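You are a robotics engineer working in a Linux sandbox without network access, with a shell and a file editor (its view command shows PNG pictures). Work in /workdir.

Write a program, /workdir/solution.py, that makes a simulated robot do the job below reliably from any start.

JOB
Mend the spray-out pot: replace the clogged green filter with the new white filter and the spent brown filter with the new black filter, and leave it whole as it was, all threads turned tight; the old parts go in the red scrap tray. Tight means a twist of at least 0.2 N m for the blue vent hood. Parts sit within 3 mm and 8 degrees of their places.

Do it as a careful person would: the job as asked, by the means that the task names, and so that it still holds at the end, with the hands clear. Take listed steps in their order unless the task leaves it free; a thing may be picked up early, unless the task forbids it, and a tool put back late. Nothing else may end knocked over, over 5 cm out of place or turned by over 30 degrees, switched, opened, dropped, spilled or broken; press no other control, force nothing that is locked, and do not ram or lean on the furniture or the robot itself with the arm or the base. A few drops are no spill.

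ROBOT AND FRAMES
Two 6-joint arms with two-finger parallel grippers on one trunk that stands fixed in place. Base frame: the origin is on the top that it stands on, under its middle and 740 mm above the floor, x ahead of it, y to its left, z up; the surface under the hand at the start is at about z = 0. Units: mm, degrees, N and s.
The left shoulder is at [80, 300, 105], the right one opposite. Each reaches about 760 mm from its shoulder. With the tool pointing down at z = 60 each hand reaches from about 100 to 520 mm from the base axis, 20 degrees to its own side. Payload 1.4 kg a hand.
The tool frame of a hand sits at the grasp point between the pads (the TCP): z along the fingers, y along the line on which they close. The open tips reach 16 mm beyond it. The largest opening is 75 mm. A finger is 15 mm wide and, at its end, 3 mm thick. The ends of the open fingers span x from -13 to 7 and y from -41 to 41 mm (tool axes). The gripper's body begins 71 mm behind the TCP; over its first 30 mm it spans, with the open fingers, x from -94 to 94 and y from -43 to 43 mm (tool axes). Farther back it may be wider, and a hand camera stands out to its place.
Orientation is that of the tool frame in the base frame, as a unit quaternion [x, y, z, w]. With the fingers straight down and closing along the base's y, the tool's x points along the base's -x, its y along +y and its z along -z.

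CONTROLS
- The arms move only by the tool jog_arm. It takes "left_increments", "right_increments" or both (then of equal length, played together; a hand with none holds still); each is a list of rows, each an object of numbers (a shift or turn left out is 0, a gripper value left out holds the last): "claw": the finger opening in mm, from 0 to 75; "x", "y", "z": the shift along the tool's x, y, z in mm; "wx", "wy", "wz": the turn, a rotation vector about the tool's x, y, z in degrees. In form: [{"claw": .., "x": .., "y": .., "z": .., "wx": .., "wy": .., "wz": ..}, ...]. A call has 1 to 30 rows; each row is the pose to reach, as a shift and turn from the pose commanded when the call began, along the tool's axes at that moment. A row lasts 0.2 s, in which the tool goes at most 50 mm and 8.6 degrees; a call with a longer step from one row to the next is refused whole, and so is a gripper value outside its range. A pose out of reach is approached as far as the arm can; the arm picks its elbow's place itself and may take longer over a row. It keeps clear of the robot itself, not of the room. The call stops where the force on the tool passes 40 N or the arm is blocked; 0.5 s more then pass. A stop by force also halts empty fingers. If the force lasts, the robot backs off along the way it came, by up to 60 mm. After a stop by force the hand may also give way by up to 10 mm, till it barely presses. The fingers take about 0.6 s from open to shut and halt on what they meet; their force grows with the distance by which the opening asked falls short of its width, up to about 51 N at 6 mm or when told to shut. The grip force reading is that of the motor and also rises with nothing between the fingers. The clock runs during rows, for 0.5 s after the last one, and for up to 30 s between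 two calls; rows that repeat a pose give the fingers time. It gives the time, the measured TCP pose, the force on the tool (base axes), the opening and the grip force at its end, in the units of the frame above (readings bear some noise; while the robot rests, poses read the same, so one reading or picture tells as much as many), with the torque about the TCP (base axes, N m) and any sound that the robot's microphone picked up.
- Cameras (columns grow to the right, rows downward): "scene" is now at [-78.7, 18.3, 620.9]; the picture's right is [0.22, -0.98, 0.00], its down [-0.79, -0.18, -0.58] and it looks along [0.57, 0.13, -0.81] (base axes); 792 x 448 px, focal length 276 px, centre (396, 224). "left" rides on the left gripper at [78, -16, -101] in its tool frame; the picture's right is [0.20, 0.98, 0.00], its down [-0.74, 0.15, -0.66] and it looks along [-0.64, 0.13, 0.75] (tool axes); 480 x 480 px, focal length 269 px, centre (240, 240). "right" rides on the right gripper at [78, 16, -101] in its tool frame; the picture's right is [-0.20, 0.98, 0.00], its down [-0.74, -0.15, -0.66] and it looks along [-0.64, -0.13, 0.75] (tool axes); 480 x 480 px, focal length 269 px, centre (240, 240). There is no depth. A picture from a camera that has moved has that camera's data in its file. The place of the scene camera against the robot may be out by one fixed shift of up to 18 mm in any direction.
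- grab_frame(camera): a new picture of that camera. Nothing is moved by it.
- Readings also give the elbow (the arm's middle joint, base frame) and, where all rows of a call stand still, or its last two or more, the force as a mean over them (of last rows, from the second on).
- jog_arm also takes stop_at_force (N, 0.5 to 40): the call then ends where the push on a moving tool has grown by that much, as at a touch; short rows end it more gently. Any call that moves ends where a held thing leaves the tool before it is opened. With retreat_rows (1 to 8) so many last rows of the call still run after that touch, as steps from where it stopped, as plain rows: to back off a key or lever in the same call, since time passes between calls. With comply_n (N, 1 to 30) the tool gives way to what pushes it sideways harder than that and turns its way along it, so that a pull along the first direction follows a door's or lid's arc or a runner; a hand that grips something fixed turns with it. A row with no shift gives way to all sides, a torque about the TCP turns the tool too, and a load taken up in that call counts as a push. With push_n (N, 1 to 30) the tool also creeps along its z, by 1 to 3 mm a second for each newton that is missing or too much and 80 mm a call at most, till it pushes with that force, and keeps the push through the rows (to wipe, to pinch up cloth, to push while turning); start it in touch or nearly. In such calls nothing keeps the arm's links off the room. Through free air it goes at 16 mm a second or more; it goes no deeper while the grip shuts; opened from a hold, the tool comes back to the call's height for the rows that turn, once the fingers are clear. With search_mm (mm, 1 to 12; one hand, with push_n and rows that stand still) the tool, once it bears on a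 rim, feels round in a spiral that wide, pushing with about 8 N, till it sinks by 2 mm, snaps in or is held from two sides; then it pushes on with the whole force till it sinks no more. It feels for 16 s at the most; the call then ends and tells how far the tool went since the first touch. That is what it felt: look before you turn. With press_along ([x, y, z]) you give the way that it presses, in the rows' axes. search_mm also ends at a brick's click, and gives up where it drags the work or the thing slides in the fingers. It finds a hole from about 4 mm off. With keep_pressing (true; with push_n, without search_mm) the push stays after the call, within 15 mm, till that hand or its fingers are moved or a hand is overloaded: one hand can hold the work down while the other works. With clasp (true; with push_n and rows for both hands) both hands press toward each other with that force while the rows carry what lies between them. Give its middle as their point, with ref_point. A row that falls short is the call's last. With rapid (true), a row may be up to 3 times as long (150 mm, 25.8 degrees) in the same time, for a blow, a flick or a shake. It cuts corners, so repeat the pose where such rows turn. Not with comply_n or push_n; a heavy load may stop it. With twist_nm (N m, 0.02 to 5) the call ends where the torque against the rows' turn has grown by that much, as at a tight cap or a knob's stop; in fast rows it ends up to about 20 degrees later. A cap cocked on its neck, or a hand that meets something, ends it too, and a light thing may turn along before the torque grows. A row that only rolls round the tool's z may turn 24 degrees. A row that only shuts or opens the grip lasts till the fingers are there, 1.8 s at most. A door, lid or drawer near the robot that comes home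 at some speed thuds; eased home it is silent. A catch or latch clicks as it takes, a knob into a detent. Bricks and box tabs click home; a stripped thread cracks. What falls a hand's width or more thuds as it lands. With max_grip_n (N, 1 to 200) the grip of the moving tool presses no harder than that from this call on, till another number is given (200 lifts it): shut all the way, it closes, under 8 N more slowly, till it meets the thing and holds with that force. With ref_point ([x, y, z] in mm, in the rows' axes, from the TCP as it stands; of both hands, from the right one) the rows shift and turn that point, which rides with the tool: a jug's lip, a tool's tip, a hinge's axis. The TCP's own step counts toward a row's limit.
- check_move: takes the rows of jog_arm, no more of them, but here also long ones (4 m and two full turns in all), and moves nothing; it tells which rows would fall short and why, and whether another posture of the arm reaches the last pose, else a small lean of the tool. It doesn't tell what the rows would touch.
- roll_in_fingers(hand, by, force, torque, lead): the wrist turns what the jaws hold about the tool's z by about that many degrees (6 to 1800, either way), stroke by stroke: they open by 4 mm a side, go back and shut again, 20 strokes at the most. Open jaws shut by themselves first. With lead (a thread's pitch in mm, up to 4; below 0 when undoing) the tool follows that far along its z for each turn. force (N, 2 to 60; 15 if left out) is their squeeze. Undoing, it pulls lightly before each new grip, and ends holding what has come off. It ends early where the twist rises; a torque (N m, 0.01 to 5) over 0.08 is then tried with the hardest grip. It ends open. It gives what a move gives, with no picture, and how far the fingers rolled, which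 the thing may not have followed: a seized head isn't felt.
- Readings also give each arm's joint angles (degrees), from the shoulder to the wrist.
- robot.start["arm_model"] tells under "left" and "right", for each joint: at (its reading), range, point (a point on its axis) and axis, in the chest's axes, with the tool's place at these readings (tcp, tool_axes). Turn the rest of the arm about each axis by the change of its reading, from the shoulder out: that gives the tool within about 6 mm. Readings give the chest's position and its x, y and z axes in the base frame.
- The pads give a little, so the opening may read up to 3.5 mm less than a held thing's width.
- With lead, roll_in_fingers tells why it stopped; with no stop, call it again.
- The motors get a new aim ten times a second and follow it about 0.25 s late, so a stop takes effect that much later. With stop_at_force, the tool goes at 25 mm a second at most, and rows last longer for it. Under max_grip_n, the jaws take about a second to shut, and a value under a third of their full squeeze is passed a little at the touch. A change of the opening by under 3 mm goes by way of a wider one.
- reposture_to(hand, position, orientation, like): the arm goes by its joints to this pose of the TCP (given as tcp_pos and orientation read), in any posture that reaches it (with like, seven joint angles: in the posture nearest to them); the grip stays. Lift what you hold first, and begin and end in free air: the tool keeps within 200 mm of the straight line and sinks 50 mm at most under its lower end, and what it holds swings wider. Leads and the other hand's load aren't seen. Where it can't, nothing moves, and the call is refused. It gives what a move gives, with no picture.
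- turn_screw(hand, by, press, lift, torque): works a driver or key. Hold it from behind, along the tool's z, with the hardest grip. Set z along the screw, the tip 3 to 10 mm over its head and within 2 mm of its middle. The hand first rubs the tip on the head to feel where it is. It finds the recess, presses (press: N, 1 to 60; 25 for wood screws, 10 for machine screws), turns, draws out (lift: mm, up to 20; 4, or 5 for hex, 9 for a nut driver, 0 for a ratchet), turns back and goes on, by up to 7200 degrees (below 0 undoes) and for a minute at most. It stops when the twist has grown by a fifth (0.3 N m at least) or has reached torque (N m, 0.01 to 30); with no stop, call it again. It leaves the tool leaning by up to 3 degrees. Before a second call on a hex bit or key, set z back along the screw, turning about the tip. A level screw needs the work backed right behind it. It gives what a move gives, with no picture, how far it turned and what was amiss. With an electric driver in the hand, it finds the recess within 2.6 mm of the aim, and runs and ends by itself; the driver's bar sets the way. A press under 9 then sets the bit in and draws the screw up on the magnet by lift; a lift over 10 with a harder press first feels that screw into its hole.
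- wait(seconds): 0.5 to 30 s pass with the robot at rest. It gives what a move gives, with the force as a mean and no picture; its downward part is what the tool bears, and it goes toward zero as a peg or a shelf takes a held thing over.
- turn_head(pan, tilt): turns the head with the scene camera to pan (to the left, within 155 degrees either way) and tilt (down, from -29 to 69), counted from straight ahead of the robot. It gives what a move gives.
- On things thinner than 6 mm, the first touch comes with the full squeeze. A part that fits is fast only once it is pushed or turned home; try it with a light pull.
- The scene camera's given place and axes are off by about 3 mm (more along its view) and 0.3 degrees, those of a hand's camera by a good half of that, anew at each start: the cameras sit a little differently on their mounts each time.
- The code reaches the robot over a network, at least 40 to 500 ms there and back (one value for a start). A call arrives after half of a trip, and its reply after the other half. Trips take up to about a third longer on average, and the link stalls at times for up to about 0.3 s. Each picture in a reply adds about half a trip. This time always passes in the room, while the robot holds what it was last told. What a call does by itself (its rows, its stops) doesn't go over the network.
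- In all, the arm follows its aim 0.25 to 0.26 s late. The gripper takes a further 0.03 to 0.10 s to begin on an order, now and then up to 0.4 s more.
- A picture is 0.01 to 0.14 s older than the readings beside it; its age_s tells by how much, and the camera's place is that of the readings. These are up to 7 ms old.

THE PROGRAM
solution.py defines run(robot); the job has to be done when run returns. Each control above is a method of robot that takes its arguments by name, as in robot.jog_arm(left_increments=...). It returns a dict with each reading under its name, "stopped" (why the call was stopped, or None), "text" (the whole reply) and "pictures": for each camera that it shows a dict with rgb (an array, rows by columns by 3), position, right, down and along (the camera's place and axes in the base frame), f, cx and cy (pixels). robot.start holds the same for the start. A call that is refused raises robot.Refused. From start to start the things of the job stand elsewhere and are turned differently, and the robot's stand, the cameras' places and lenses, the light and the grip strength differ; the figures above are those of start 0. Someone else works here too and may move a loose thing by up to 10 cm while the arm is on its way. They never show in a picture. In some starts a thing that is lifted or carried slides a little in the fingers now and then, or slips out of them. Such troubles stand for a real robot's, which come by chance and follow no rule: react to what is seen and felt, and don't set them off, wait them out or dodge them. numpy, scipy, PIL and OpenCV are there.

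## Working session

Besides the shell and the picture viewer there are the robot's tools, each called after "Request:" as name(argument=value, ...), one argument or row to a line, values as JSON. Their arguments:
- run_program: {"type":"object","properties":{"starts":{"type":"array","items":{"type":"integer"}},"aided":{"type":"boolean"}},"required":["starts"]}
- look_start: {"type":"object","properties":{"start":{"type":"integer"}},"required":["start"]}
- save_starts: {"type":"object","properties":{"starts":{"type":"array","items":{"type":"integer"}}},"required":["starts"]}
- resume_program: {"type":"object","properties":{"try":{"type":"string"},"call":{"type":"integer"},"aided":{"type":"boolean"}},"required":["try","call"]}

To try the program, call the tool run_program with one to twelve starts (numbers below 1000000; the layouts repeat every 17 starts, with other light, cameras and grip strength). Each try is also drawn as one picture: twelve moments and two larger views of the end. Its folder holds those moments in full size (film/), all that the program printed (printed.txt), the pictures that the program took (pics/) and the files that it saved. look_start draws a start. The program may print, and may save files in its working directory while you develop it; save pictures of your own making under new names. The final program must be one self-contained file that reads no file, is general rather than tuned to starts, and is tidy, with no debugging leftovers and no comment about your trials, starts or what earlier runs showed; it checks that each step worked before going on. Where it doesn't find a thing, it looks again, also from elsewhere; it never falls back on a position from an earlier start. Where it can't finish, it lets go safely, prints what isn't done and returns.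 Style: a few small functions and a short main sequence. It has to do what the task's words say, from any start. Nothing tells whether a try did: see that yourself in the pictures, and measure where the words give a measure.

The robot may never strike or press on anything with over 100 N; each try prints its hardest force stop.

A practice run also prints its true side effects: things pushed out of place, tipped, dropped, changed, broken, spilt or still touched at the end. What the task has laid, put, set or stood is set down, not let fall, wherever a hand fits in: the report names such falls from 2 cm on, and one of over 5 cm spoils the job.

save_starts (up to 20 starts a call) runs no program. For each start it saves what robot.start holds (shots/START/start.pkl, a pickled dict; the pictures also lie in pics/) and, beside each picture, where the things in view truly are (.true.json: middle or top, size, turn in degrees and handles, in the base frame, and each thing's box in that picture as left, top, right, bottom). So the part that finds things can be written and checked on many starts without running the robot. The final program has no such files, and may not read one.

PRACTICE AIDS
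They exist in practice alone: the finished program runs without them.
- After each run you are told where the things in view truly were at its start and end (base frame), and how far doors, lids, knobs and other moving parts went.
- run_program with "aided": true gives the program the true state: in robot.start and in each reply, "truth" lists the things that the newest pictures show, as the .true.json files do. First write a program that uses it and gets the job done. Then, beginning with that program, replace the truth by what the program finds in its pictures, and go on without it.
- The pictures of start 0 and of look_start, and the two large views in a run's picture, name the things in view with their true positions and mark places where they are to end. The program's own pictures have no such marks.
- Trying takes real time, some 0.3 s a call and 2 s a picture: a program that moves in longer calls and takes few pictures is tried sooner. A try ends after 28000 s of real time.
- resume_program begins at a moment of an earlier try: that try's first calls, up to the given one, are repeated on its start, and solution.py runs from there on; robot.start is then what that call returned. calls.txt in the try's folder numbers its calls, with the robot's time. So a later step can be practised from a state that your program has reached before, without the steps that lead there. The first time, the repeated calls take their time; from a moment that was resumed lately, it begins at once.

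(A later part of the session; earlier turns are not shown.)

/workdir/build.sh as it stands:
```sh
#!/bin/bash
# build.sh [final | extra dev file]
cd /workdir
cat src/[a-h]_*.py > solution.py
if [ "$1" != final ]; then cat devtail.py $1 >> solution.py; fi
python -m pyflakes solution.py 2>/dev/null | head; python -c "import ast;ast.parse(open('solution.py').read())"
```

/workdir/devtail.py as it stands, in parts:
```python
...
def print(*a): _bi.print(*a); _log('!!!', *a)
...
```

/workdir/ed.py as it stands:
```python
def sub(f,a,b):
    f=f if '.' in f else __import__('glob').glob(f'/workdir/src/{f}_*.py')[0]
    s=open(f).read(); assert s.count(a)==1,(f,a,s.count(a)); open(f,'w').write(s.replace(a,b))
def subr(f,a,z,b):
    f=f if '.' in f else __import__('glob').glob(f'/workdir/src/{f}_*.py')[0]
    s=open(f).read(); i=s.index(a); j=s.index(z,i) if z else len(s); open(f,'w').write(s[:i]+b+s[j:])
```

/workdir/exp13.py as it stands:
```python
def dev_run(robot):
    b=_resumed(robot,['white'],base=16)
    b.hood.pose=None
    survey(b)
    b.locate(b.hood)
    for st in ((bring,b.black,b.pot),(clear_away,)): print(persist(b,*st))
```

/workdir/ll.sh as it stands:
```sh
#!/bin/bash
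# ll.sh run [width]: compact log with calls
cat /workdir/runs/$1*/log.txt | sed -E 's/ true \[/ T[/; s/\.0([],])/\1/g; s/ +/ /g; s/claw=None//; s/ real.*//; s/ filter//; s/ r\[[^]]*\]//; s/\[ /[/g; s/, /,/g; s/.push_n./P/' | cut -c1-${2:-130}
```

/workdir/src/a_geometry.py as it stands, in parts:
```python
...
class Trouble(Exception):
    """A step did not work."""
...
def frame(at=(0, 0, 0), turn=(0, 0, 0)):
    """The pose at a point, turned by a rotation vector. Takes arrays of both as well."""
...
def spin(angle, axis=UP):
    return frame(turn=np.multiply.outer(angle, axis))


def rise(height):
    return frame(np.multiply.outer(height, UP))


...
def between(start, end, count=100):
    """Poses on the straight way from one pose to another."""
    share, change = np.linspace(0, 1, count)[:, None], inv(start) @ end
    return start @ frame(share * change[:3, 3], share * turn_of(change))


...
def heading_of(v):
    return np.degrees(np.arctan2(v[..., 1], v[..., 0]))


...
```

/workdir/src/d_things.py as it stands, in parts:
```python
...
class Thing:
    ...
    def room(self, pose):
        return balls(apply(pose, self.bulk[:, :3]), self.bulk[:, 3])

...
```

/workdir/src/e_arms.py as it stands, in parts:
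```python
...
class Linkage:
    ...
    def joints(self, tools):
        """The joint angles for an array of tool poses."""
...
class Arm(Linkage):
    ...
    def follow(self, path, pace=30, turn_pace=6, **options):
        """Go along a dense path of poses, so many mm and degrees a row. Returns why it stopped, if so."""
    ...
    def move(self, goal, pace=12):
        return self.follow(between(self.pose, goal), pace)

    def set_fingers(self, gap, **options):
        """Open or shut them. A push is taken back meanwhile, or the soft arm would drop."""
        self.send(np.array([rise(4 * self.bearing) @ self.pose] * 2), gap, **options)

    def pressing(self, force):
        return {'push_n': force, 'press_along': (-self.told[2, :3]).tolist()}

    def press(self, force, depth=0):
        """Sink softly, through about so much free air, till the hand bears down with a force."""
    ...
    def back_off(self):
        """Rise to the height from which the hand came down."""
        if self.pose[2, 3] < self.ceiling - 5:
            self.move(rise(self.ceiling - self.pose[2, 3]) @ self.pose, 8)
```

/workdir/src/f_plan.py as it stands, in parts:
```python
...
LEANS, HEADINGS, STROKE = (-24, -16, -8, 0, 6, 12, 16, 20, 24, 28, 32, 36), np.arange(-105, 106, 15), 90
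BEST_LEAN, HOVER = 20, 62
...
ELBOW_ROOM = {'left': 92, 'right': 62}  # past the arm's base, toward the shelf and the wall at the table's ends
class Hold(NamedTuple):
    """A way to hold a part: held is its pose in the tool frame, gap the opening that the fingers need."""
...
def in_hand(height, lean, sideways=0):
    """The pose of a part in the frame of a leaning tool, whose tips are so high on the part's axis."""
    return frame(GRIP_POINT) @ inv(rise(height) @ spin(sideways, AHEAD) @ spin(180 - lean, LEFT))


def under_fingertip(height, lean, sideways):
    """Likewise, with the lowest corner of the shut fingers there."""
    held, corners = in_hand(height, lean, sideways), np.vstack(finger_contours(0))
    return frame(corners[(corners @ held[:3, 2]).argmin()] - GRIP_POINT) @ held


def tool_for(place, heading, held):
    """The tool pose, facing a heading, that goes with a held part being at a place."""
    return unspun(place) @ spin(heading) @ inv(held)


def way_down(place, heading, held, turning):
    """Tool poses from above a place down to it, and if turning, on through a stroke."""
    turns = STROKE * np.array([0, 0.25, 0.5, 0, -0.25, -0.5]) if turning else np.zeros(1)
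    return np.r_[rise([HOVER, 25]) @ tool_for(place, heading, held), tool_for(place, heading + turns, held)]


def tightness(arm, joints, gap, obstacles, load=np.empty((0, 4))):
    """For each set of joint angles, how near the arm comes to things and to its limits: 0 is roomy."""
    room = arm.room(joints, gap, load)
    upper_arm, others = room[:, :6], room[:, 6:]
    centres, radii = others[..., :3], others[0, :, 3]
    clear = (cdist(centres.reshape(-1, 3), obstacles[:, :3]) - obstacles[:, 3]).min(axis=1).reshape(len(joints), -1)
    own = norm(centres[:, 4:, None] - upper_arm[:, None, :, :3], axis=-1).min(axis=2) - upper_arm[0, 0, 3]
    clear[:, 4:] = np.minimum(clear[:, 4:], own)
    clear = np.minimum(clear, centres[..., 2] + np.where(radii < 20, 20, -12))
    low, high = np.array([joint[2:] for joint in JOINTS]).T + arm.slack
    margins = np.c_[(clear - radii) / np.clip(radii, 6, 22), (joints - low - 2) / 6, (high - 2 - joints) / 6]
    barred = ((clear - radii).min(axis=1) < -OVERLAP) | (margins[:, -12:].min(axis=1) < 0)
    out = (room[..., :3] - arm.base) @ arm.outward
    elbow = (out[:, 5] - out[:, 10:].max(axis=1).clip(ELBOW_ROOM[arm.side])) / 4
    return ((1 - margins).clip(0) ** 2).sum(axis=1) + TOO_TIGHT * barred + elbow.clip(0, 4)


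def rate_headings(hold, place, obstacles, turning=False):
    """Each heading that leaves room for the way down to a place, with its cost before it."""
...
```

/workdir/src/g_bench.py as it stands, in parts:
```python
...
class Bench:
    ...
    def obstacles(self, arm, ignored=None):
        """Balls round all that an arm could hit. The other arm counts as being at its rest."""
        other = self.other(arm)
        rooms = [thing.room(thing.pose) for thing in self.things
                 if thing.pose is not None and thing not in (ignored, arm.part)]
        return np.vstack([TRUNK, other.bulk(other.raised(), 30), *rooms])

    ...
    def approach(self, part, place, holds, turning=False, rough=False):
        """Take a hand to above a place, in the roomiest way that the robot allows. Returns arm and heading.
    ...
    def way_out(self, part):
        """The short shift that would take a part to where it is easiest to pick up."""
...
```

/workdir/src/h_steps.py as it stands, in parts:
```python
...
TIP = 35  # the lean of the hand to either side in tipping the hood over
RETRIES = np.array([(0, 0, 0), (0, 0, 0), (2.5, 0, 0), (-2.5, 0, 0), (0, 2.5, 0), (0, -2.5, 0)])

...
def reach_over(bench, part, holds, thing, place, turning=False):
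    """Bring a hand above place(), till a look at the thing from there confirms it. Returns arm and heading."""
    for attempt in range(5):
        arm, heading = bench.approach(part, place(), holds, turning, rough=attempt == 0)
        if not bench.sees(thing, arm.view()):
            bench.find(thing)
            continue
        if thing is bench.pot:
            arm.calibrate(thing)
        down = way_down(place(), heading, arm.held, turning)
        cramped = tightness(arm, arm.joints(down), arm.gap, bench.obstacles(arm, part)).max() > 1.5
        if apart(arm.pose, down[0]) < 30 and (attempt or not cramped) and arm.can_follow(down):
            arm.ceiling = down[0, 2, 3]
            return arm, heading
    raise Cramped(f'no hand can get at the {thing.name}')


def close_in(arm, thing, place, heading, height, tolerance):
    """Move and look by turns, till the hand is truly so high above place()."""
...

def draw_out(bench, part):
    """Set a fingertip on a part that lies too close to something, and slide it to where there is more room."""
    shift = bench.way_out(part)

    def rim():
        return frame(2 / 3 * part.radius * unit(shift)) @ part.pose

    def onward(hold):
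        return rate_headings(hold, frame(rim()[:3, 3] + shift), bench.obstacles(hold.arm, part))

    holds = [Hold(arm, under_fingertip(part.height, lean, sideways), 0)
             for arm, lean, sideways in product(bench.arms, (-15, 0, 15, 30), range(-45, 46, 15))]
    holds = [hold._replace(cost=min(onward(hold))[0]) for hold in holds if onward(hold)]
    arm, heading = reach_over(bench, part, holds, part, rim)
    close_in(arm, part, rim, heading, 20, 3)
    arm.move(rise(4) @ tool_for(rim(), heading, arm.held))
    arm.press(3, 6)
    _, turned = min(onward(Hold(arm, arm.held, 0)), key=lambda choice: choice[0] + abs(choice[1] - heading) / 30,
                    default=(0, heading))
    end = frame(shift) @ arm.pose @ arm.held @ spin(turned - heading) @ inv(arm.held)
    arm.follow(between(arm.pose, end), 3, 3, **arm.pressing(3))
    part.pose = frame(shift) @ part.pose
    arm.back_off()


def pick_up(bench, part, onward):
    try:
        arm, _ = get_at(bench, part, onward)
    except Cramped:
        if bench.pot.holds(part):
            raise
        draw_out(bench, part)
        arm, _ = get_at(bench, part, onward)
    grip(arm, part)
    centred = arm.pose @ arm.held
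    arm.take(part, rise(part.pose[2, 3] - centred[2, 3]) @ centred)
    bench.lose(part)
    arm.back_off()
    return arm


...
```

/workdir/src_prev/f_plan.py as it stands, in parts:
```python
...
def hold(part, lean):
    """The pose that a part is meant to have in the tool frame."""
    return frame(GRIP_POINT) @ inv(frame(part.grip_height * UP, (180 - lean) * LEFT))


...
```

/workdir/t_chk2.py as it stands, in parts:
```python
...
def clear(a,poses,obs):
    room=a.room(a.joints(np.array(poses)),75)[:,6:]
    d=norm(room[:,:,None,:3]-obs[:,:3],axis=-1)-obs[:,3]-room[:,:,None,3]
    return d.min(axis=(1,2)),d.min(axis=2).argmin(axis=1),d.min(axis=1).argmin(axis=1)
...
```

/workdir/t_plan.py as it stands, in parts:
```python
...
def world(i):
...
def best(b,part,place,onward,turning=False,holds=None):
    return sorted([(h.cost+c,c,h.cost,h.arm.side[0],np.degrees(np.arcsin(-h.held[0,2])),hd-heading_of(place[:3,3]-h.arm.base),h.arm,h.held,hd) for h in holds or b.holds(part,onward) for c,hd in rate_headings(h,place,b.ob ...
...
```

```bash
cd /workdir; ./ll.sh 039 150 | awk '/#59 /{f=1} f' | grep -vE "^ check|hardest press.*stops so far: [0-9]$" | grep -vE "^ #.* n[12] " | head -75; grep -c check runs/039*/log.txt; grep "leant" runs/03[4-9]*/log.txt | cut -c1-160
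```

```text
 #59 t489 l n11  p[181.8 173.7 95.4] e[4.4 -3.5 -1.8] F[0.2,-1.3,-0.5] T[-0.03,0.03,0.02] g0.0 
 #63 t497 l n22  p[163.2 187.7 87.4] e[-1.9 0.6 -0.1] F[-1.2,-1.6,2.5] T[-0.04,0.02,0] g63.8 
 approach left lean -24 side 0 heading -136 rel -90 to [165.4 189.2 6.2]
 v16 #64 black m=0.52 [125.9 205. 6.9] t[-12.5 3.5] h-1 tones [-112. 3. 1.] rim -24
!!! there is no room for a hand with the black
== free_hands [] #64
== bring ['black','pot'] #65
== pick_up ['black'] #65
== draw_out ['black'] #65
 #68 t510 l n26  p[141.2 190.6 97.7] e[0.1 -2. -0.3] F[1.3,-0.1,1] T[-0.03,0.04,-0.01] g0.0 
 approach left lean 0 side 45 heading -37 rel 15 to [138.9 197.5 6.9]
 v17 #69 black m=0.75 [125.7 213.2 6. ] t[-7.3 13.4] h-4 tones [-125. 1. 6.] rim -56
 #71 t514 l n4  p[148.1 199.1 53.5] e[2.4 0.9 -0.3] F[0.1,0.6,0.8] T[0.05,-0.02,0.02] g0.0 
 v18 #72 black m=0.71 [126.6 212. 5.6] t[-8. 13.4] h-4 tones [-129. 0. 6.] rim -52
 #74 t518 l n7  {P: 3} p[145.2 199.6 32.6] e[0.2 2.3 -6.3] F[0.3,-0.2,3.5] T[0.04,0.04,0.06] g0.0 
 #75 t521 l n15  {P: 3} p[175.5 180.3 16.1] e[-7.3 3.1 -16.8] F[-3.6,1,3.6] T[0.05,0,0.04] g0.0 
 #76 t524 l n10  p[179.9 175.5 92.3] e[4.4 -4.8 -3.5] F[0.5,0,-1.5] T[-0.08,0.02,0.02] g0.0 
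 #79 t529 l n11  p[163.5 193. 86.1] e[-0.1 0.7 -0.7] F[-0.1,-4.3,-2.4] T[0,0.04,0.06] g64.0 stopped in row 11 (left hand): the arm was blocked (upper 
 STOP stopped in row 11 (left hand): the arm was blocked (upper arm on something outside); the commanded pose is now the measured one stopped in row 1
!!! the left hand was held up on its way
== free_hands [] #79
== bring ['black','pot'] #80
== pick_up ['black'] #80
 #84 t537 l n24  p[164.8 187.4 85.6] e[-0.4 -0.1 -1.4] F[-0.3,-2.9,1.5] T[-0.02,-0.01,0.02] g64.0 
 approach left lean -24 side 0 heading -136 rel -90 to [165.6 189.5 5.6]
 v19 #85 black m=0.61 [127.8 210.9 -3.1] t[-0.8 0.4] h-3 tones [-114. 5. 1.] rim -28
== draw_out ['black'] #85
 #88 t549 l n27  p[130.7 200.3 87.7] e[-2.4 -0.7 -1. ] F[-0.7,1.1,0.1] T[-0.03,0.01,-0.01] g0.0 
 approach left lean -15 side 30 heading -50 rel 0 to [140.8 203.4 -3.1]
 v20 #89 black m=0.66 [130.3 217.2 -0.9] t[1.1 3.1] h-3 tones [-118. 1. 5.] rim -38
 #91 t553 l n4  p[136.6 207. 52.1] e[-0.3 0.6 2.9] F[-0.7,0.2,1.2] T[0,0,0.06] g0.0 
 v21 #92 black m=0.69 [131.7 217.3 -0.5] t[0.3 3.2] h-3 tones [-130. 1. 5.] rim -43
 v22 #94 black m=0.69 [131.6 217.2 -0.5] t[0.6 3. ] h-3 tones [-129. 1. 4.] rim -53
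 #96 t557 l n7  {P: 3} p[138.5 211.2 33.2] e[-0.7 4.6 -1.7] F[0.7,-0.8,6.1] T[-0.06,-0.08,0.03] g0.0 
 #97 t561 l n15  {P: 3} p[173.9 189.8 17.4] e[-3.1 -2.1 -15.9] F[0.6,-1.4,0.2] T[0.04,0.1,0.03] g0.0 
 #98 t564 l n10  p[175.9 187.9 88.2] e[2. -1.9 -3. ] F[-0.3,-0.5,-1.4] T[-0.05,0.04,0.03] g0.0 
 #101 t570 l n18  p[165.6 189.7 79.8] e[-0.4 -1.5 -0.3] F[0.8,-2.3,1.2] T[0.02,0.05,0.01] g64.3 
 approach left lean 36 side 0 heading 31 rel 75 to [170.6 194.7 -0.5]
 v23 #102 black m=0.67 [132. 223.7 1.4] t[0.8 2.4] h-3 tones [-125. 2. 5.] rim -31
!!! there is no room for a hand with the black
== free_hands [] #102
== bring ['black','pot'] #103
== pick_up ['black'] #103
== draw_out ['black'] #103
 #106 t579 l n10  p[143.6 204.3 95.3] e[1.6 0.6 1.7] F[0.1,1.4,-1] T[-0.01,-0.06,-0.01] g0.0 
 approach left lean 15 side 30 heading -18 rel 30 to [139.5 210.7 1.4]
 v24 #107 black m=0.69 [133.6 220.3 0.9] t[1.1 3. ] h-3 tones [-131. 3. 3.] rim -56
 #109 t583 l n4  p[143.2 200.7 50.8] e[-0.7 0.6 -0.4] F[-0.1,-0.7,0.5] T[0.05,-0.01,0.02] g0.0 
 v25 #110 black m=0.69 [135.3 219.3 1.5] t[1.1 2.9] h-3 tones [-132. 4. 6.] rim -53
 #112 t586 l n7  {P: 3} p[144.3 201.7 32.7] e[-0. 1.3 -3.4] F[0.5,-0.9,2.3] T[0.01,-0.01,0.04] g0.0 
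 #113 t588 l n6  {P: 3} p[144.2 201.9 32.6] e[-0.1 0.2 -0.1] F[-0.1,-1.2,3.9] T[-0.03,0.06,0.04] g0.0 
 #114 t592 l n15  {P: 3} p[162.8 176.3 31.1] e[-1.8 13.4 -1.6] F[-0.1,2.7,6] T[0.09,0.04,0.06] g0.0 
 #115 t594 l n8  p[165.5 164.6 85.8] e[2.7 -11.7 -7.3] F[-0.6,0.1,-2.5] T[-0.03,-0.04,0] g0.0 
 #118 t599 l n14  p[154.6 176.6 83.2] e[0.2 0.2 0.7] F[-0.7,-1.1,-0.2] T[0,-0.02,-0.06] g64.0 
 approach left lean 32 side 0 heading 39 rel 90 to [157.8 180.3 1.5]
 v26 #119 black m=0.74 [154.2 202.3 -0.1] t[0.2 2.8] h-3 tones [-124. 1. 8.] rim -24
 #121 t604 l n10  p[269. 303.9 211.8] e[-1. 3.9 1.8] F[-0.2,-0.1,2.4] T[0.05,0.1,0.01] g64.0 
 #124 t611 r n21  p[156.7 196.5 80.5] e[1.2 0.7 0.3] F[-1.6,-5.6,-0.8] T[-0.08,-0.01,-0.04] g63.9 
 approach right lean 36 side 0 heading 94 rel 15 to [154.2 202.3 -0.1]
 v27 #125 black m=0.71 [141.2 216.6 20. ] t[3.9 1.3] h-3 tones [-129. 1. 6.] rim -57
 #127 t619 r n21  p[275.7 -301.5 205.3] e[5.7 -1.5 -4.7] F[1.4,-0.4,2.2] T[-0.04,-0.01,0.05] g63.9 
 #131 t625 l n22  p[138.5 211.2 99.5] e[-3. 0.9 -1.2] F[-0.3,-0.8,1] T[0.03,0.05,0.06] g64.0 
 approach left lean -16 side 0 heading -91 rel -45 to [141.2 216.6 20. ]
 v28 #132 black m=0.56 [153.9 190.1 -5.6] t[1. 1.8] h-3 tones [-107. 1. 3.] rim -21
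 #133 t633 l n22  p[270.2 298.6 210. ] e[0.2 -1.4 -0. ] F[0.2,-0.8,2.4] T[0.01,0.05,0] g64.0 
 #135 t638 r n23  p[158. 183.5 79.8] e[1.6 -1. 4.8] F[-1.7,-2.9,1.1] T[-0.07,-0.06,-0.02] g63.9 
 approach right lean 32 side 0 heading 109 rel 30 to [153.9 190.1 -5.6]
 v29 #136 black m=0.70 [142. 216.7 19.3] t[3.7 1.1] h1 tones [-129. 0. 6.] rim -43
 #137 t647 r n23  p[274.7 -297.9 206. ] e[4.7 2.1 -4. ] F[2.1,-0.6,0.5] T[0,-0.05,0.03] g63.9 
 #139 t652 l n18  p[143.7 213.2 101.1] e[1.3 -0.7 -0. ] F[-1.5,1.3,-0.4] T[0.01,-0.02,0.03] g64.0 
 approach left lean 0 side 0 heading -90 rel -45 to [142. 216.7 19.3]
 v30 #140 black m=0.62 [156. 186.8 -4.3] t[-0.1 1. ] h1 tones [-93. -3. 9.] rim -7
!!! no hand can get at the black
== free_hands [] #140
== bring ['black','pot'] #141
12
runs/039_start611/log.txt:      TEXT the left upper arm leant on something, up to 61 N | hardest press of base, trunk or arm so far: 60 N | stops so far: 1
runs/039_start611/log.txt:      TEXT the left upper arm leant on something, up to 5 N | hardest press of base, trunk or arm so far: 60 N | stops so far: 1
runs/039_start611/log.txt:      TEXT the left upper arm leant on something, up to 72 N | hardest press of base, trunk or arm so far: 72 N | stops so far: 2
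runs/039_start611/log.txt:      TEXT the left upper arm leant on something, up to 14 N | hardest press of base, trunk or arm so far: 72 N | stops so far: 2
```

View /workdir/runs/039_start611/film.png

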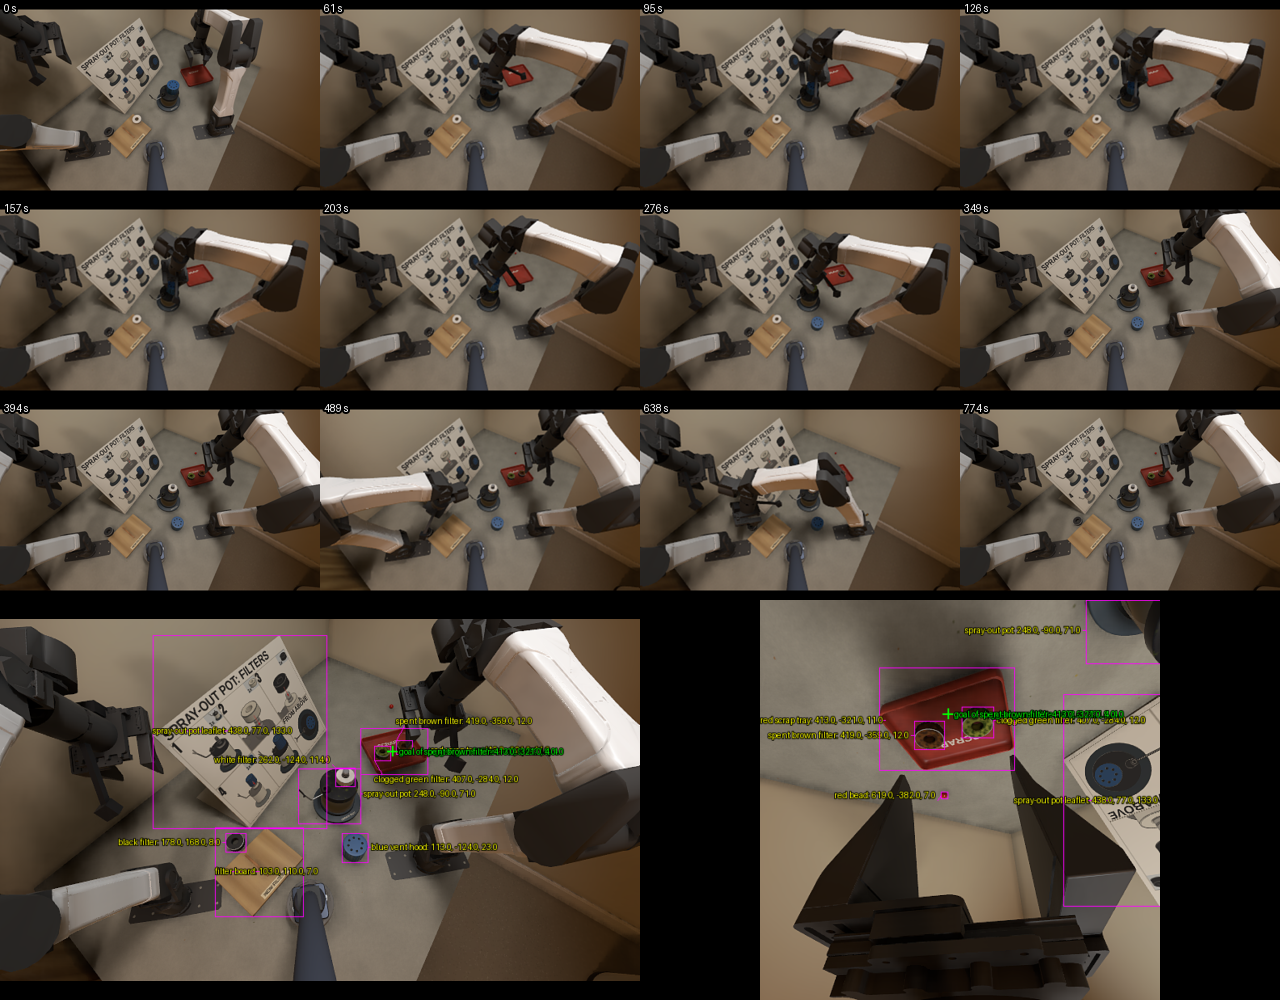

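```bash
cd /workdir; export OMP_NUM_THREADS=1 OPENBLAS_NUM_THREADS=1; cat > t_tmp.py <<'E'
from t_plan import *
np.set_printoptions(precision=1,suppress=True,linewidth=220)
def out(arm,tool):
    r=arm.room(arm.joints(tool[None]))[0]; o=(r[:,:3]-arm.base)@arm.outward; return o[5],o[10:].max()
b,s=world(16); b.pot.parts=[]; b.hood.pose=frame((110,-124,0)); b.white.pose=None; a=b.arms[0]
p=b.black
for place,tcp in ((frame((167.4,188.9,6.3),(-7.3,13.5,0)),(165.4,191.3,87.4)),(frame((165.6,189.5,5.6),(-8,13.4,0)),(163.6,192.3,86.8))):
  for lean in LEANS:
    h=Hold(a,in_hand(7,lean),64)
    for c,hd in rate_headings(h,place,b.obstacles(a,p)):
        t=way_down(place,hd,h.held,False)
        if norm(t[0,:3,3]-tcp)<1.5: print('lean',lean,'hd',round(hd),'cost %.1f'%c,'out',np.array([out(a,x) for x in t]).T,a.joints(t[:1]))
print('used earlier without contact')
for xy,lean,hd in (((182.7,170,0),32,12),((163,190,0),36,13),((170.6,194.7,0),36,31),((157.8,180.3,0),32,39),((124,205,3),6,-12)):
    pl=frame(xy,(-9,12,0) if lean==6 else (0,0,0))
    print(xy,lean,hd,np.array([out(a,x) for x in way_down(pl,hd,in_hand(7,lean),False)]).T[0])
print('plans')
for i in range(17):
    b,s=world(i); o=f'{i:2d}'
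    def show(n,ch,place,turn=False):
        arm,held,hd=ch[0][6:]; v=np.array([out(arm,x) for x in way_down(place,hd,held,turn)])
        return f' | {n} {arm.side[0]} {(v[:,0]-v[:,1].clip(ELBOW_ROOM[arm.side])).max():.0f}'
    o+=show('hood',best(b,b.hood,b.hood.pose,None,True),b.hood.pose,True); b.pot.parts=[]; b.hood.pose=None
    o+=show('green',best(b,b.green,b.pot.pose,b.tray.pose@frame((36,0,4))),b.pot.pose)
    for p in (b.white,b.black): o+=show(p.colour,best(b,p,p.pose,b.pot.pose),p.pose); p.pose=None
    print(o)
E
python t_tmp.py
```

```text
lean 32 hd -1 cost 5.9 out [[146.6 146.5 142.9]
 [-68.2 -68.2 -68.2]] [[-42.2 -39.2 138.8  61.7  -7.  -42.2]]
lean 36 hd -1 cost 4.8 out [[156.7 157.7 155.1]
 [-64.4 -64.4 -64.4]] [[-46.4 -42.4 140.3  61.1 -11.2 -45.7]]
lean 32 hd -1 cost 5.6 out [[151.  151.3 148. ]
 [-65.1 -65.1 -65.1]] [[-41.8 -40.4 139.5  61.6  -6.3 -41.7]]
lean 36 hd -1 cost 4.8 out [[161.2 162.6 160.4]
 [-61.4 -61.4 -61.4]] [[-46.1 -43.7 141.   61.  -10.6 -45.4]]
used earlier without contact
(182.7, 170, 0) 32 12 [94.7 89.  80.8]
(163, 190, 0) 36 13 [101.7  97.5  90.8]
(170.6, 194.7, 0) 36 31 [77.6 70.3 61.2]
(157.8, 180.3, 0) 32 39 [59.4 51.6 42.4]
(124, 205, 3) 6 -12 [102.   95.5  86.5]
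plans
 0 | hood r -99 | green r -99 | white l -111 | black l -85
 1 | hood r -143 | green r -142 | white l -96 | black l -110
 2 | hood l 3 | green r -193 | white l -147 | black l -100
 3 | hood r -35 | green r -35 | white l -96 | black l -131
 4 | hood r -114 | green r -114 | white r -87 | black l -103
 5 | hood r -106 | green r -105 | white r -110 | black l -92
 6 | hood r -16 | green r -16 | white r -190 | black r -163
 7 | hood r -104 | green r -119 | white l -100 | black l -93
 8 | hood r -85 | green r -85 | white l -148 | black l -50
 9 | hood r -90 | green r -90 | white l -95 | black l -45
10 | hood r -115 | green r -115 | white l -9 | black l -117
11 | hood r -46 | green r -46 | white l -101 | black l -19
12 | hood r -33 | green r -34 | white l -91 | black r -187
13 | hood r -65 | green r -66 | white l -85 | black l -81
14 | hood l -166 | green r -153 | white l -104 | black l -224
15 | hood r -37 | green r -36 | white l -25 | black l -102
16 | hood r -93 | green r -99 | white r -97 | black l 10
```

```bash
cd /workdir; python - <<'E'
from ed import *
subr('h','def draw_out(','def pick_up','''def draw_out(bench, part):
    """Hook shut fingers into the bore of a part that lies too close to something, and slide it clear."""
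    shift = bench.way_out(part)

    def onward(hold):
        return rate_headings(hold, frame(part.pose[:3, 3] + shift), bench.obstacles(hold.arm, part))

    hooks = [Hold(arm, in_hand(part.height, lean, sideways), 0)
             for arm, lean, sideways in product(bench.arms, (-15, 0, 15, 30), (-HOOK, HOOK))]
    hooks = [hook._replace(cost=min(onward(hook))[0]) for hook in hooks if onward(hook)]
    arm, heading = reach_over(bench, part, hooks, part, lambda: part.pose)
    close_in(arm, part, lambda: part.pose, heading, 20, 3)
    arm.move(tool_for(part.pose @ rise(3), heading, arm.held))
    arm.press(3, 6)
    _, turned = min(((cost + abs(each - heading) / 30, each) for cost, each in onward(Hold(arm, arm.held, 0))),
                    default=(0, heading))
    end = frame(shift) @ arm.pose @ arm.held @ spin(turned - heading) @ inv(arm.held)
    arm.follow(between(arm.pose, end), 3, 3, **arm.pressing(3))
    part.pose = frame(part.pose[:3, 3] + shift)
    unhook(arm)


def unhook(arm):
    """Rise. If the fingers then do not open, they are wedged in a bore: set the part down and prise them out."""
    for _ in range(5):
        arm.back_off()
        arm.set_fingers(30, max_grip_n=200)
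        if arm.gap > 25:
            return
        arm.set_fingers(0)
        arm.press(3, HOVER)
        arm.set_fingers(30)
    raise Trouble('a part is stuck on the fingers')


''')
subr('f','def under_fingertip','def tool_for(','')
sub('h','''RETRIES =''','''HOOK = 45  # the sideways lean at which shut fingers catch in a bore without sinking into it
RETRIES =''')
sub('f','elbow.clip(0, 4)','elbow.clip(0)')
sub('h','''    for attempt in range(5):
        arm, heading = bench.approach(part, place(), holds, turning, rough=attempt == 0)
''','''    arm = None
    for attempt in range(5):
        favoured = [hold._replace(cost=hold.cost - 2 * (hold.arm is arm)) for hold in holds]
        arm, heading = bench.approach(part, place(), favoured, turning, rough=attempt == 0)
''')
E
./build.sh exp13.py
```

```text
(no output)
```

Request:
resume_program(
  try="038_start611",
  call=168,
)

```text
start 611: the program ran to its end; ended at 493 s after 58 calls; force stops 0; side effects: none; picture: runs/040_start611/film.png
truly, at the start (base frame, mm): spray-out pot middle [248.0, -90.0, 71.0], turned -68.0 degrees; white filter middle [168.0, 70.0, 17.0], turned 128.0 degrees; black filter middle [127.0, 208.0, 13.0], turned -162.0 degrees; blue vent hood middle [262.0, -125.0, 121.0], turned -68.0 degrees; scrap tray top [413.0, -321.0, 4.0], turned -81.0 degrees; red scrap tray middle [413.0, -321.0, 11.0], turned -81.0 degrees; red bead middle [619.0, -382.0, 7.0], turned -44.0 degrees; spray-out pot leaflet middle [438.0, 77.0, 133.0], turned -39.0 degrees; filter board middle [103.0, 110.0, 7.0], turned -48.0 degrees
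truly, at the end (base frame, mm): spray-out pot middle [248.0, -90.0, 71.0], turned -67.0 degrees; white filter middle [262.0, -124.0, 114.0], turned 113.0 degrees; black filter middle [121.0, 221.0, 8.0], turned -125.0 degrees; blue vent hood middle [113.0, -124.0, 23.0], turned 68.0 degrees; clogged green filter middle [407.0, -284.0, 12.0], turned -154.0 degrees; spent brown filter middle [419.0, -359.0, 12.0], turned -152.0 degrees; scrap tray top [413.0, -321.0, 4.0], turned -81.0 degrees; red scrap tray middle [413.0, -321.0, 11.0], turned -81.0 degrees; spray-out pot leaflet middle [438.0, 77.0, 133.0], turned -39.0 degrees; filter board middle [103.0, 110.0, 7.0], turned -48.0 degrees
there is no room for a hand with the black filter
there is no room for a hand with the black filter
there is no room for a hand with the black filter
there is no room for a hand with the black filter
there is no room for a hand with the black filter
there is no room for a hand with the black filter
there is no room for a hand with the black filter
False
True
```

```bash
cd /workdir; ./ll.sh 040 150 | awk '/bring \[.black/{f=1} /put_on_post/{if(f)exit} f' | grep -vE "^ check" | head -70
```

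```text
== bring ['black','pot'] #9
== pick_up ['black'] #9
== draw_out ['black'] #9
 #10 t400 l n2 claw=0 p[270. 300.7 210.9] e[-0.5 -0.2 0.9] F[1.1,-0.9,1.6] T[0.03,-0.01,-0.02] g0.0 
 #12 t404 l n15  p[120.7 202.9 94.1] e[-0.7 -1.5 0.8] F[0.6,0.3,1.6] T[-0.05,0.08,-0.04] g0.0 
 approach left lean 0 side 45 heading -41 rel 15 to [121.9 209.1 4.8]
 v7 #13 black m=0.78 [127. 208.5 4.3] t[-7.5 13.8] h-1 tones [-111. 0. 8.] rim -36
 #15 t408 l n4  p[131.4 205.8 52.8] e[3. 1.8 2. ] F[-0.7,-0.9,1.1] T[0.05,-0.01,0.04] g0.0 
 v8 #16 black m=0.78 [127.7 207.9 5.2] t[-7.5 14.1] h-1 tones [-129. 2. 5.] rim -51
 #17 t409 l n1  p[129.5 204. 51.1] e[0.2 0.7 -0.6] F[-0.2,-0.1,-0.9] T[0.04,0,0.02] g0.0 
 v9 #18 black m=0.78 [127.6 207. 4.9] t[-7.8 14.2] h-1 tones [-130. 2. 6.] rim -52
 #19 t410 l n2  p[129.2 202.7 36.1] e[-0.7 -0.3 1.9] F[0.8,-3.2,0.7] T[0.01,0.03,0] g0.0 
 #20 t412 l n7  {P: 3} p[129.5 205.6 35.3] e[0.3 2.9 -0.8] F[0.4,0.5,3.1] T[-0.05,-0.02,0.06] g0.0 
 #21 t416 l n15  {P: 3} p[163.9 180.8 16.3] e[-3.7 -2.9 -19.1] F[-3.2,1,4.5] T[-0.11,-0.03,-0.06] g0.0 
 #22 t419 l n10  p[166.8 179.6 90. ] e[2.9 -1.2 -2.8] F[-0.6,0.4,-1.6] T[-0.07,0.01,-0.03] g0.0 
 #23 t420 l n2 claw=30 {'max_grip_n': 200} p[167. 179.8 90.4] e[0.2 0.2 0.4] F[0.2,-2.2,0] T[-0.03,0.04,-0.04] g30.0 
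 #24 t422 l n2 claw=64 p[167.6 180.3 91. ] e[0.6 0.5 0.6] F[0.3,-0.6,-1.2] T[-0.04,-0.03,0.03] g64.0 
 #26 t426 l n14  p[158.5 179.3 84.9] e[-2.4 -2.2 -0.4] F[0.7,-1.7,0.7] T[0,0.01,-0.05] g64.0 
 approach left lean 36 side 0 heading 28 rel 75 to [166.6 184.5 4.9]
 v10 #27 black m=0.69 [125.4 215.4 6.6] t[-7.6 12.9] h-1 tones [-136. 2. 7.] rim -33
!!! there is no room for a hand with the black
== free_hands [] #27
 #28 t430 l n2 claw=75 p[158.2 180.6 84.1] e[-0.3 1.3 -0.8] F[0.2,2.6,-0.4] T[-0.04,0.01,-0.03] g75.0 
== bring ['black','pot'] #28
== pick_up ['black'] #28
== draw_out ['black'] #28
 #29 t432 l n2 claw=0 p[158.6 180.6 84.8] e[0.4 0. 0.7] F[0.7,-0.1,0.8] T[-0.01,-0.01,0.01] g0.0 
 #31 t436 l n13  p[128.3 210.8 95.1] e[1.5 0.2 0.2] F[0.3,3.1,-1] T[-0.06,-0.1,0.02] g0.0 
 approach left lean 0 side 45 heading -37 rel 15 to [125.4 215.4 6.6]
 v11 #32 black m=0.72 [125.8 209.6 4.1] t[-7.6 13.7] h-1 tones [-129. 2. 3.] rim -60
 #34 t440 l n4  p[126.3 206.2 51.4] e[-1.4 1.4 1. ] F[-0.9,-1.3,0.6] T[0.08,-0.05,0.02] g0.0 
 v12 #35 black m=0.74 [127.7 208.8 4.2] t[-7.8 13.8] h-1 tones [-136. 0. 6.] rim -59
 #36 t442 l n1  p[128.8 203.7 50.1] e[-0.8 -0.4 -0.4] F[-1.2,1.5,0.9] T[0.04,-0.01,0.04] g0.0 
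 v13 #37 black m=0.76 [127.8 209.1 4.9] t[-7.4 14.1] h-1 tones [-134. 2. 6.] rim -58
 #38 t443 l n2  p[130.7 204.2 35.7] e[0.2 -0.4 1.6] F[-0.3,-0.7,2.4] T[0.03,0,0.05] g0.0 
 #39 t445 l n7  {P: 3} p[131.4 206. 34.9] e[0.7 1.8 -0.8] F[-1,-0.3,4] T[-0.01,-0.02,0.03] g0.0 
 #40 t449 l n15  {P: 3} p[168.2 180.9 22.5] e[-0.9 -3.4 -12.6] F[-0.8,-0.3,0.9] T[0.02,0.02,0.04] g0.0 
 #41 t451 l n9  p[169.4 180.6 89.8] e[1.2 -0.3 -2.6] F[-0.5,-0.3,-1.9] T[-0.05,-0.01,0.01] g0.0 
 #42 t452 l n2 claw=30 {'max_grip_n': 200} p[169.7 180.8 90.1] e[0.3 0.2 0.3] F[0.2,-0.7,-1.3] T[-0.03,-0.02,0] g30.0 
 #43 t454 l n2 claw=64 p[169.2 180.6 90.3] e[-0.5 -0.2 0.2] F[0.9,-0.6,-1.1] T[0,-0.01,-0.03] g64.0 
 #45 t457 l n14  p[159. 182.8 87.5] e[-2.1 -0.7 2.2] F[-0.2,-0.9,0.8] T[-0.06,0.01,-0.04] g64.0 
 approach left lean 36 side 0 heading 28 rel 75 to [166.7 186.6 4.9]
 v14 #46 black m=0.51 [119.9 227.5 3.4] t[-0.3 2.6] h-0 tones [-131. 3. 6.] rim -30
!!! there is no room for a hand with the black
== free_hands [] #46
 #47 t461 l n2 claw=75 p[159.2 183.1 87.4] e[0.2 0.3 -0.1] F[1.7,0.5,-0.4] T[-0.02,0.03,0.01] g75.0 
== bring ['black','pot'] #47
== pick_up ['black'] #47
== draw_out ['black'] #47
 #48 t465 l n10  p[269.2 301.6 209.8] e[-0.8 1.6 -0.2] F[0,-0.6,2.2] T[0.03,0.05,0.05] g75.0 
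 #49 t469 r n2 claw=0 p[270.5 -300.5 209. ] e[-1.3 -1.2 -1.2] F[0.5,-0.2,0.8] T[-0.05,0,-0.02] g0.0 
 #51 t475 r n25  p[118.6 214.8 90. ] e[-1. -2.9 0. ] F[0.1,-5.5,0.1] T[-0.03,-0.01,0.08] g0.0 
 approach right lean 30 side 45 heading 24 rel -60 to [119.9 227.5 3.4]
 v15 #52 black m=0.67 [107.8 236.6 25.4] t[4.5 1.8] h-0 tones [-107. 1. 6.] rim -23
!!! there is no room for a hand with the black
== free_hands [] #52
 #53 t480 r n2 claw=0 p[118.4 215. 90.2] e[-0.2 0.2 0.2] F[-0.5,-2.4,1] T[-0.07,0.04,0.03] g0.0 
== bring ['black','pot'] #53
== pick_up ['black'] #53
== draw_out ['black'] #53
!!! there is no room for a hand with the black
== free_hands [] #53
 #54 t482 r n2 claw=0 p[118.5 215.1 90.2] e[0.1 0.1 0. ] F[-0.3,-3.6,1] T[-0.05,-0.01,0.03] g0.0 
== bring ['black','pot'] #54
== pick_up ['black'] #54
== draw_out ['black'] #54
!!! there is no room for a hand with the black
== free_hands [] #54
 #55 t484 r n2 claw=0 p[118.5 215.1 90.3] e[0. 0. 0.1] F[-0.9,-2.3,0.1] T[-0.01,0.01,0.08] g0.0 
== bring ['black','pot'] #55
```

```bash
cd /workdir; export OMP_NUM_THREADS=1 OPENBLAS_NUM_THREADS=1; cat > t_tmp.py <<'E'
from t_plan import *
np.set_printoptions(precision=0,suppress=True,linewidth=220)
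b,s=world(16); b.pot.parts=[]; b.hood.pose=frame((110,-124,0)); b.white.pose=None
p=b.black
def why(arm,tool,gap):
    j=arm.joints(tool[None]); room=arm.room(j,gap)[0]; ob=b.obstacles(arm,p)
    d=cdist(room[6:,:3],ob[:,:3])-ob[:,3]-room[6:,3:]
    k=np.unravel_index(d.argmin(),d.shape)
    return f'j{j[0]} min {d.min():.0f} ball{k[0]} ob{ob[k[1]]} floor {(room[6:,2]-room[6:,3]).min():.0f} out {((room[5,:3]-arm.base)@arm.outward):.0f}'
for pose in (frame((124,208,5),(-8.3,13.7,0)),frame((121,221,0))):
  p.pose=pose
  for arm in b.arms:
    rows=[]
    for lean in list(LEANS)+[40,44,48]:
        h=Hold(arm,in_hand(7,lean),64); hd=heading_of(p.pose[:3,3]-arm.base)+np.arange(-180,180,7.5)
        tools=rise([0,25,HOVER])[:,None]@tool_for(p.pose,hd,h.held)
        c=tightness(arm,arm.joints(tools.reshape(-1,4,4)),64,b.obstacles(arm,p)).reshape(3,-1)
        k=c.max(0).argmin(); rows.append((c.max(0)[k],lean,hd[k],np.arange(-180,180,7.5)[k],c[:,k],why(arm,tools[c[:,k].argmax(),k],64)))
    for r in sorted(rows,key=lambda r:r[0])[:6]: print(arm.side,'%.1f lean %d hd %.0f rel %.0f'%r[:4],np.round(r[4]*10),r[5])
E
python t_tmp.py; grep -h "check right" runs/03[1489]_start{475,492,509,526,543,560,594,611,628,645}/log.txt runs/040*/log.txt 2>/dev/null | cut -c1-170 | head; grep -h "check left" runs/03[1489]_start{475,492,509,543,560,594,611,628,645}/log.txt 2>/dev/null | cut -c1-150 | sed 's/the arm would meet the//' | awk '$0~/\[1[12]/' | head -24
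```

```text
left 5.8 lean -24 hd -70 rel -15 [58. 18. 12.] j[-52.   6. 132.  67.   7.  23.] min -2 ball17 ob[ 60. 235.  10.  50.] floor -1 out -48
left 12.4 lean 16 hd 12 rel 68 [124. 119. 112.] j[-32. -34. 151.  58.   3. -45.] min -3 ball4 ob[270. 208. 158.  22.] floor 7 out 127
left 12.7 lean -16 hd -70 rel -15 [127.  87.  13.] j[-49.  -2. 136.  64.   9.  25.] min -3 ball17 ob[ 60. 235.  10.  50.] floor -1 out -12
left 13.5 lean -8 hd -70 rel -15 [135.  97.  14.] j[-45. -10. 140.  61.  12.  27.] min -16 ball12 ob[ 60. 300.  90.  62.] floor 0 out 26
left 15.4 lean 20 hd 12 rel 68 [154. 150. 145.] j[-37. -38. 152.  59.  -0. -50.] min -2 ball16 ob[ 60. 300.  55.  62.] floor 6 out 143
left 16.2 lean 12 hd 12 rel 68 [162. 157.  82.] j[-29. -30. 150.  58.   6. -41.] min -20 ball4 ob[270. 208. 158.  22.] floor 6 out 109
right 6.3 lean 48 hd 105 rel 22 [63. 11. 14.] j[ 73.  36.  89.  20. -32. -15.] min -5 ball14 ob[ 60. 235.  10.  50.] floor -1 out -66
right 8.7 lean 44 hd 105 rel 22 [66. 81. 87.] j[ 74.  35.  73.  41. -30. -17.] min -12 ball4 ob[270. 250. 257.  52.] floor 61 out -67
right 10.3 lean 40 hd 105 rel 22 [ 76.  92. 103.] j[ 74.  39.  65.  49. -29. -18.] min -19 ball4 ob[270. 250. 257.  52.] floor 61 out -75
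right 14.1 lean 36 hd 113 rel 30 [126. 115. 141.] j[ 74.  47.  51.  62. -31. -28.] min -33 ball4 ob[270. 250. 257.  52.] floor 61 out -84
right 17.7 lean 32 hd 113 rel 30 [156. 143. 177.] j[ 75.  53.  38.  72. -29. -29.] min -42 ball4 ob[196. 300. 286.  58.] floor 61 out -94
right 29.9 lean 28 hd 98 rel 15 [299. 199. 273.] j[ 77.  53.  51.  59. -20. -14.] min -32 ball4 ob[203. 290. 244.  40.] floor 0 out -101
left 7.9 lean 0 hd -7 rel 45 [79. 62. 61.] j[-39. -28. 150.  58.   0. -31.] min -5 ball5 ob[ 60. 300.  90.  62.] floor 5 out 104
left 14.3 lean -8 hd -22 rel 30 [143.  42.  10.] j[-40. -16. 145.  59.   2. -18.] min -8 ball12 ob[ 60. 300.  90.  62.] floor 4 out 54
left 15.6 lean 6 hd 0 rel 52 [156. 135. 128.] j[-42. -36. 152.  59.  -4. -42.] min -5 ball5 ob[ 60. 300.  90.  62.] floor 5 out 134
left 17.3 lean -16 hd -45 rel 8 [173. 126.  87.] j[-49.  -5. 140.  61.   1.  -4.] min -21 ball8 ob[242. 173.  79.  22.] floor 3 out 3
left 18.3 lean -24 hd 30 rel 82 [183. 143. 148.] j[ -8.  -9. 147.  61.  14. -35.] min -8 ball13 ob[ 60. 235.  10.  50.] floor 3 out 18
left 28.0 lean 32 hd 23 rel 75 [280. 182. 158.] j[ -85.  -34.  153.   71.  -30. -111.] min -29 ball16 ob[ 60. 300.  55.  62.] floor 4 out 89
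right 15.1 lean 44 hd 136 rel 52 [151. 107. 108.] j[ 74.  43.  76.  37. -38. -53.] min -11 ball12 ob[223. 149.  26.  22.] floor 3 out -79
right 15.4 lean 48 hd 136 rel 52 [154. 113. 110.] j[ 73.  42.  80.  32. -41. -52.] min -15 ball12 ob[237. 118.   0.  22.] floor -5 out -74
right 16.4 lean 40 hd 136 rel 52 [164. 121. 135.] j[ 76.  44.  71.  42. -34. -53.] min -8 ball12 ob[223. 149.  26.  22.] floor 3 out -85
right 19.5 lean 36 hd 136 rel 52 [195. 162. 180.] j[ 77.  46.  66.  47. -30. -53.] min -15 ball9 ob[ 80. 300. 105.  72.] floor 3 out -92
right 23.9 lean 32 hd 136 rel 52 [239. 217. 239.] j[ 78.  49.  46.  66. -27. -53.] min -58 ball4 ob[150. 283. 270.  60.] floor 66 out -100
right 30.6 lean -24 hd -44 rel -128 [306. 243. 172.] j[ 72.  45.  74.  50. -21. 118.] min -31 ball8 ob[232. 161.  53.  22.] floor 3 out -74
    check right no: [126.  168.1  20.7] lean 36 rel 15 n3 (row 2: the arm would meet the robot's body; short by 6.0 mm and 0.0 degrees; no clear pos
    check right no: [124.4 168.9  21.1] lean 32 rel -0 n22 (row 21: the arm would meet the robot's body; short by 10.0 mm and 0.0 degrees; no clear p
    check right no: [124.3 168.1  20.7] lean 36 rel -0 n22 (row 21: the arm would meet the robot's body; short by 10.0 mm and 0.0 degrees; no clear p
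    check right no: [126.  168.1  20.7] lean 36 rel 15 n22 (row 22: the arm would meet the robot's body; short by 27.0 mm and 0.0 degrees; no clear p
    check right no: [129.2 179.9  20.5] lean 36 rel 30 n3 (row 2: the arm would meet the robot's body; short by 6.0 mm and 0.0 degrees; no clear pos
    check right no: [127.6 179.5  20.5] lean 36 rel 15 n22 (row 21: the arm would meet the robot's body; short by 12.0 mm and 0.0 degrees; no clear p
    check right no: [129.3 180.   20.5] lean 36 rel 30 n22 (row 21: the arm would meet the robot's body; short by 5.0 mm and 0.0 degrees; no clear po
    check right no: [126.  179.5  20.5] lean 36 rel -0 n22 (row 21: the arm would meet the robot's body; short by 12.0 mm and 0.0 degrees; no clear p
    check right no: [126.1 180.3  20.9] lean 32 rel -0 n22 (row 21: the arm would meet the robot's body; short by 12.0 mm and 0.0 degrees; no clear p
    check right no: [129.4 180.4  20.1] lean 36 rel 29 n3 (row 2: the arm would meet the robot's body; short by 8.0 mm and 0.0 degrees; no clear pos
    check left no: [119.6 174.7  21.2] lean 32 rel 62 n22 (row 22:  robot's body; short by 16.0 mm and 0.0 degrees; no clear p
    check left no: [129.2 205.5  27.1] lean 12 rel 61 n22 (row 21:  robot's body; short by 37.0 mm and 0.0 degrees; no clear p
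    check left no: [128.8 200.5  25.1] lean 19 rel -29 n3 (row 2:  robot's body; short by 17.0 mm and 0.0 degrees; no clear po
```

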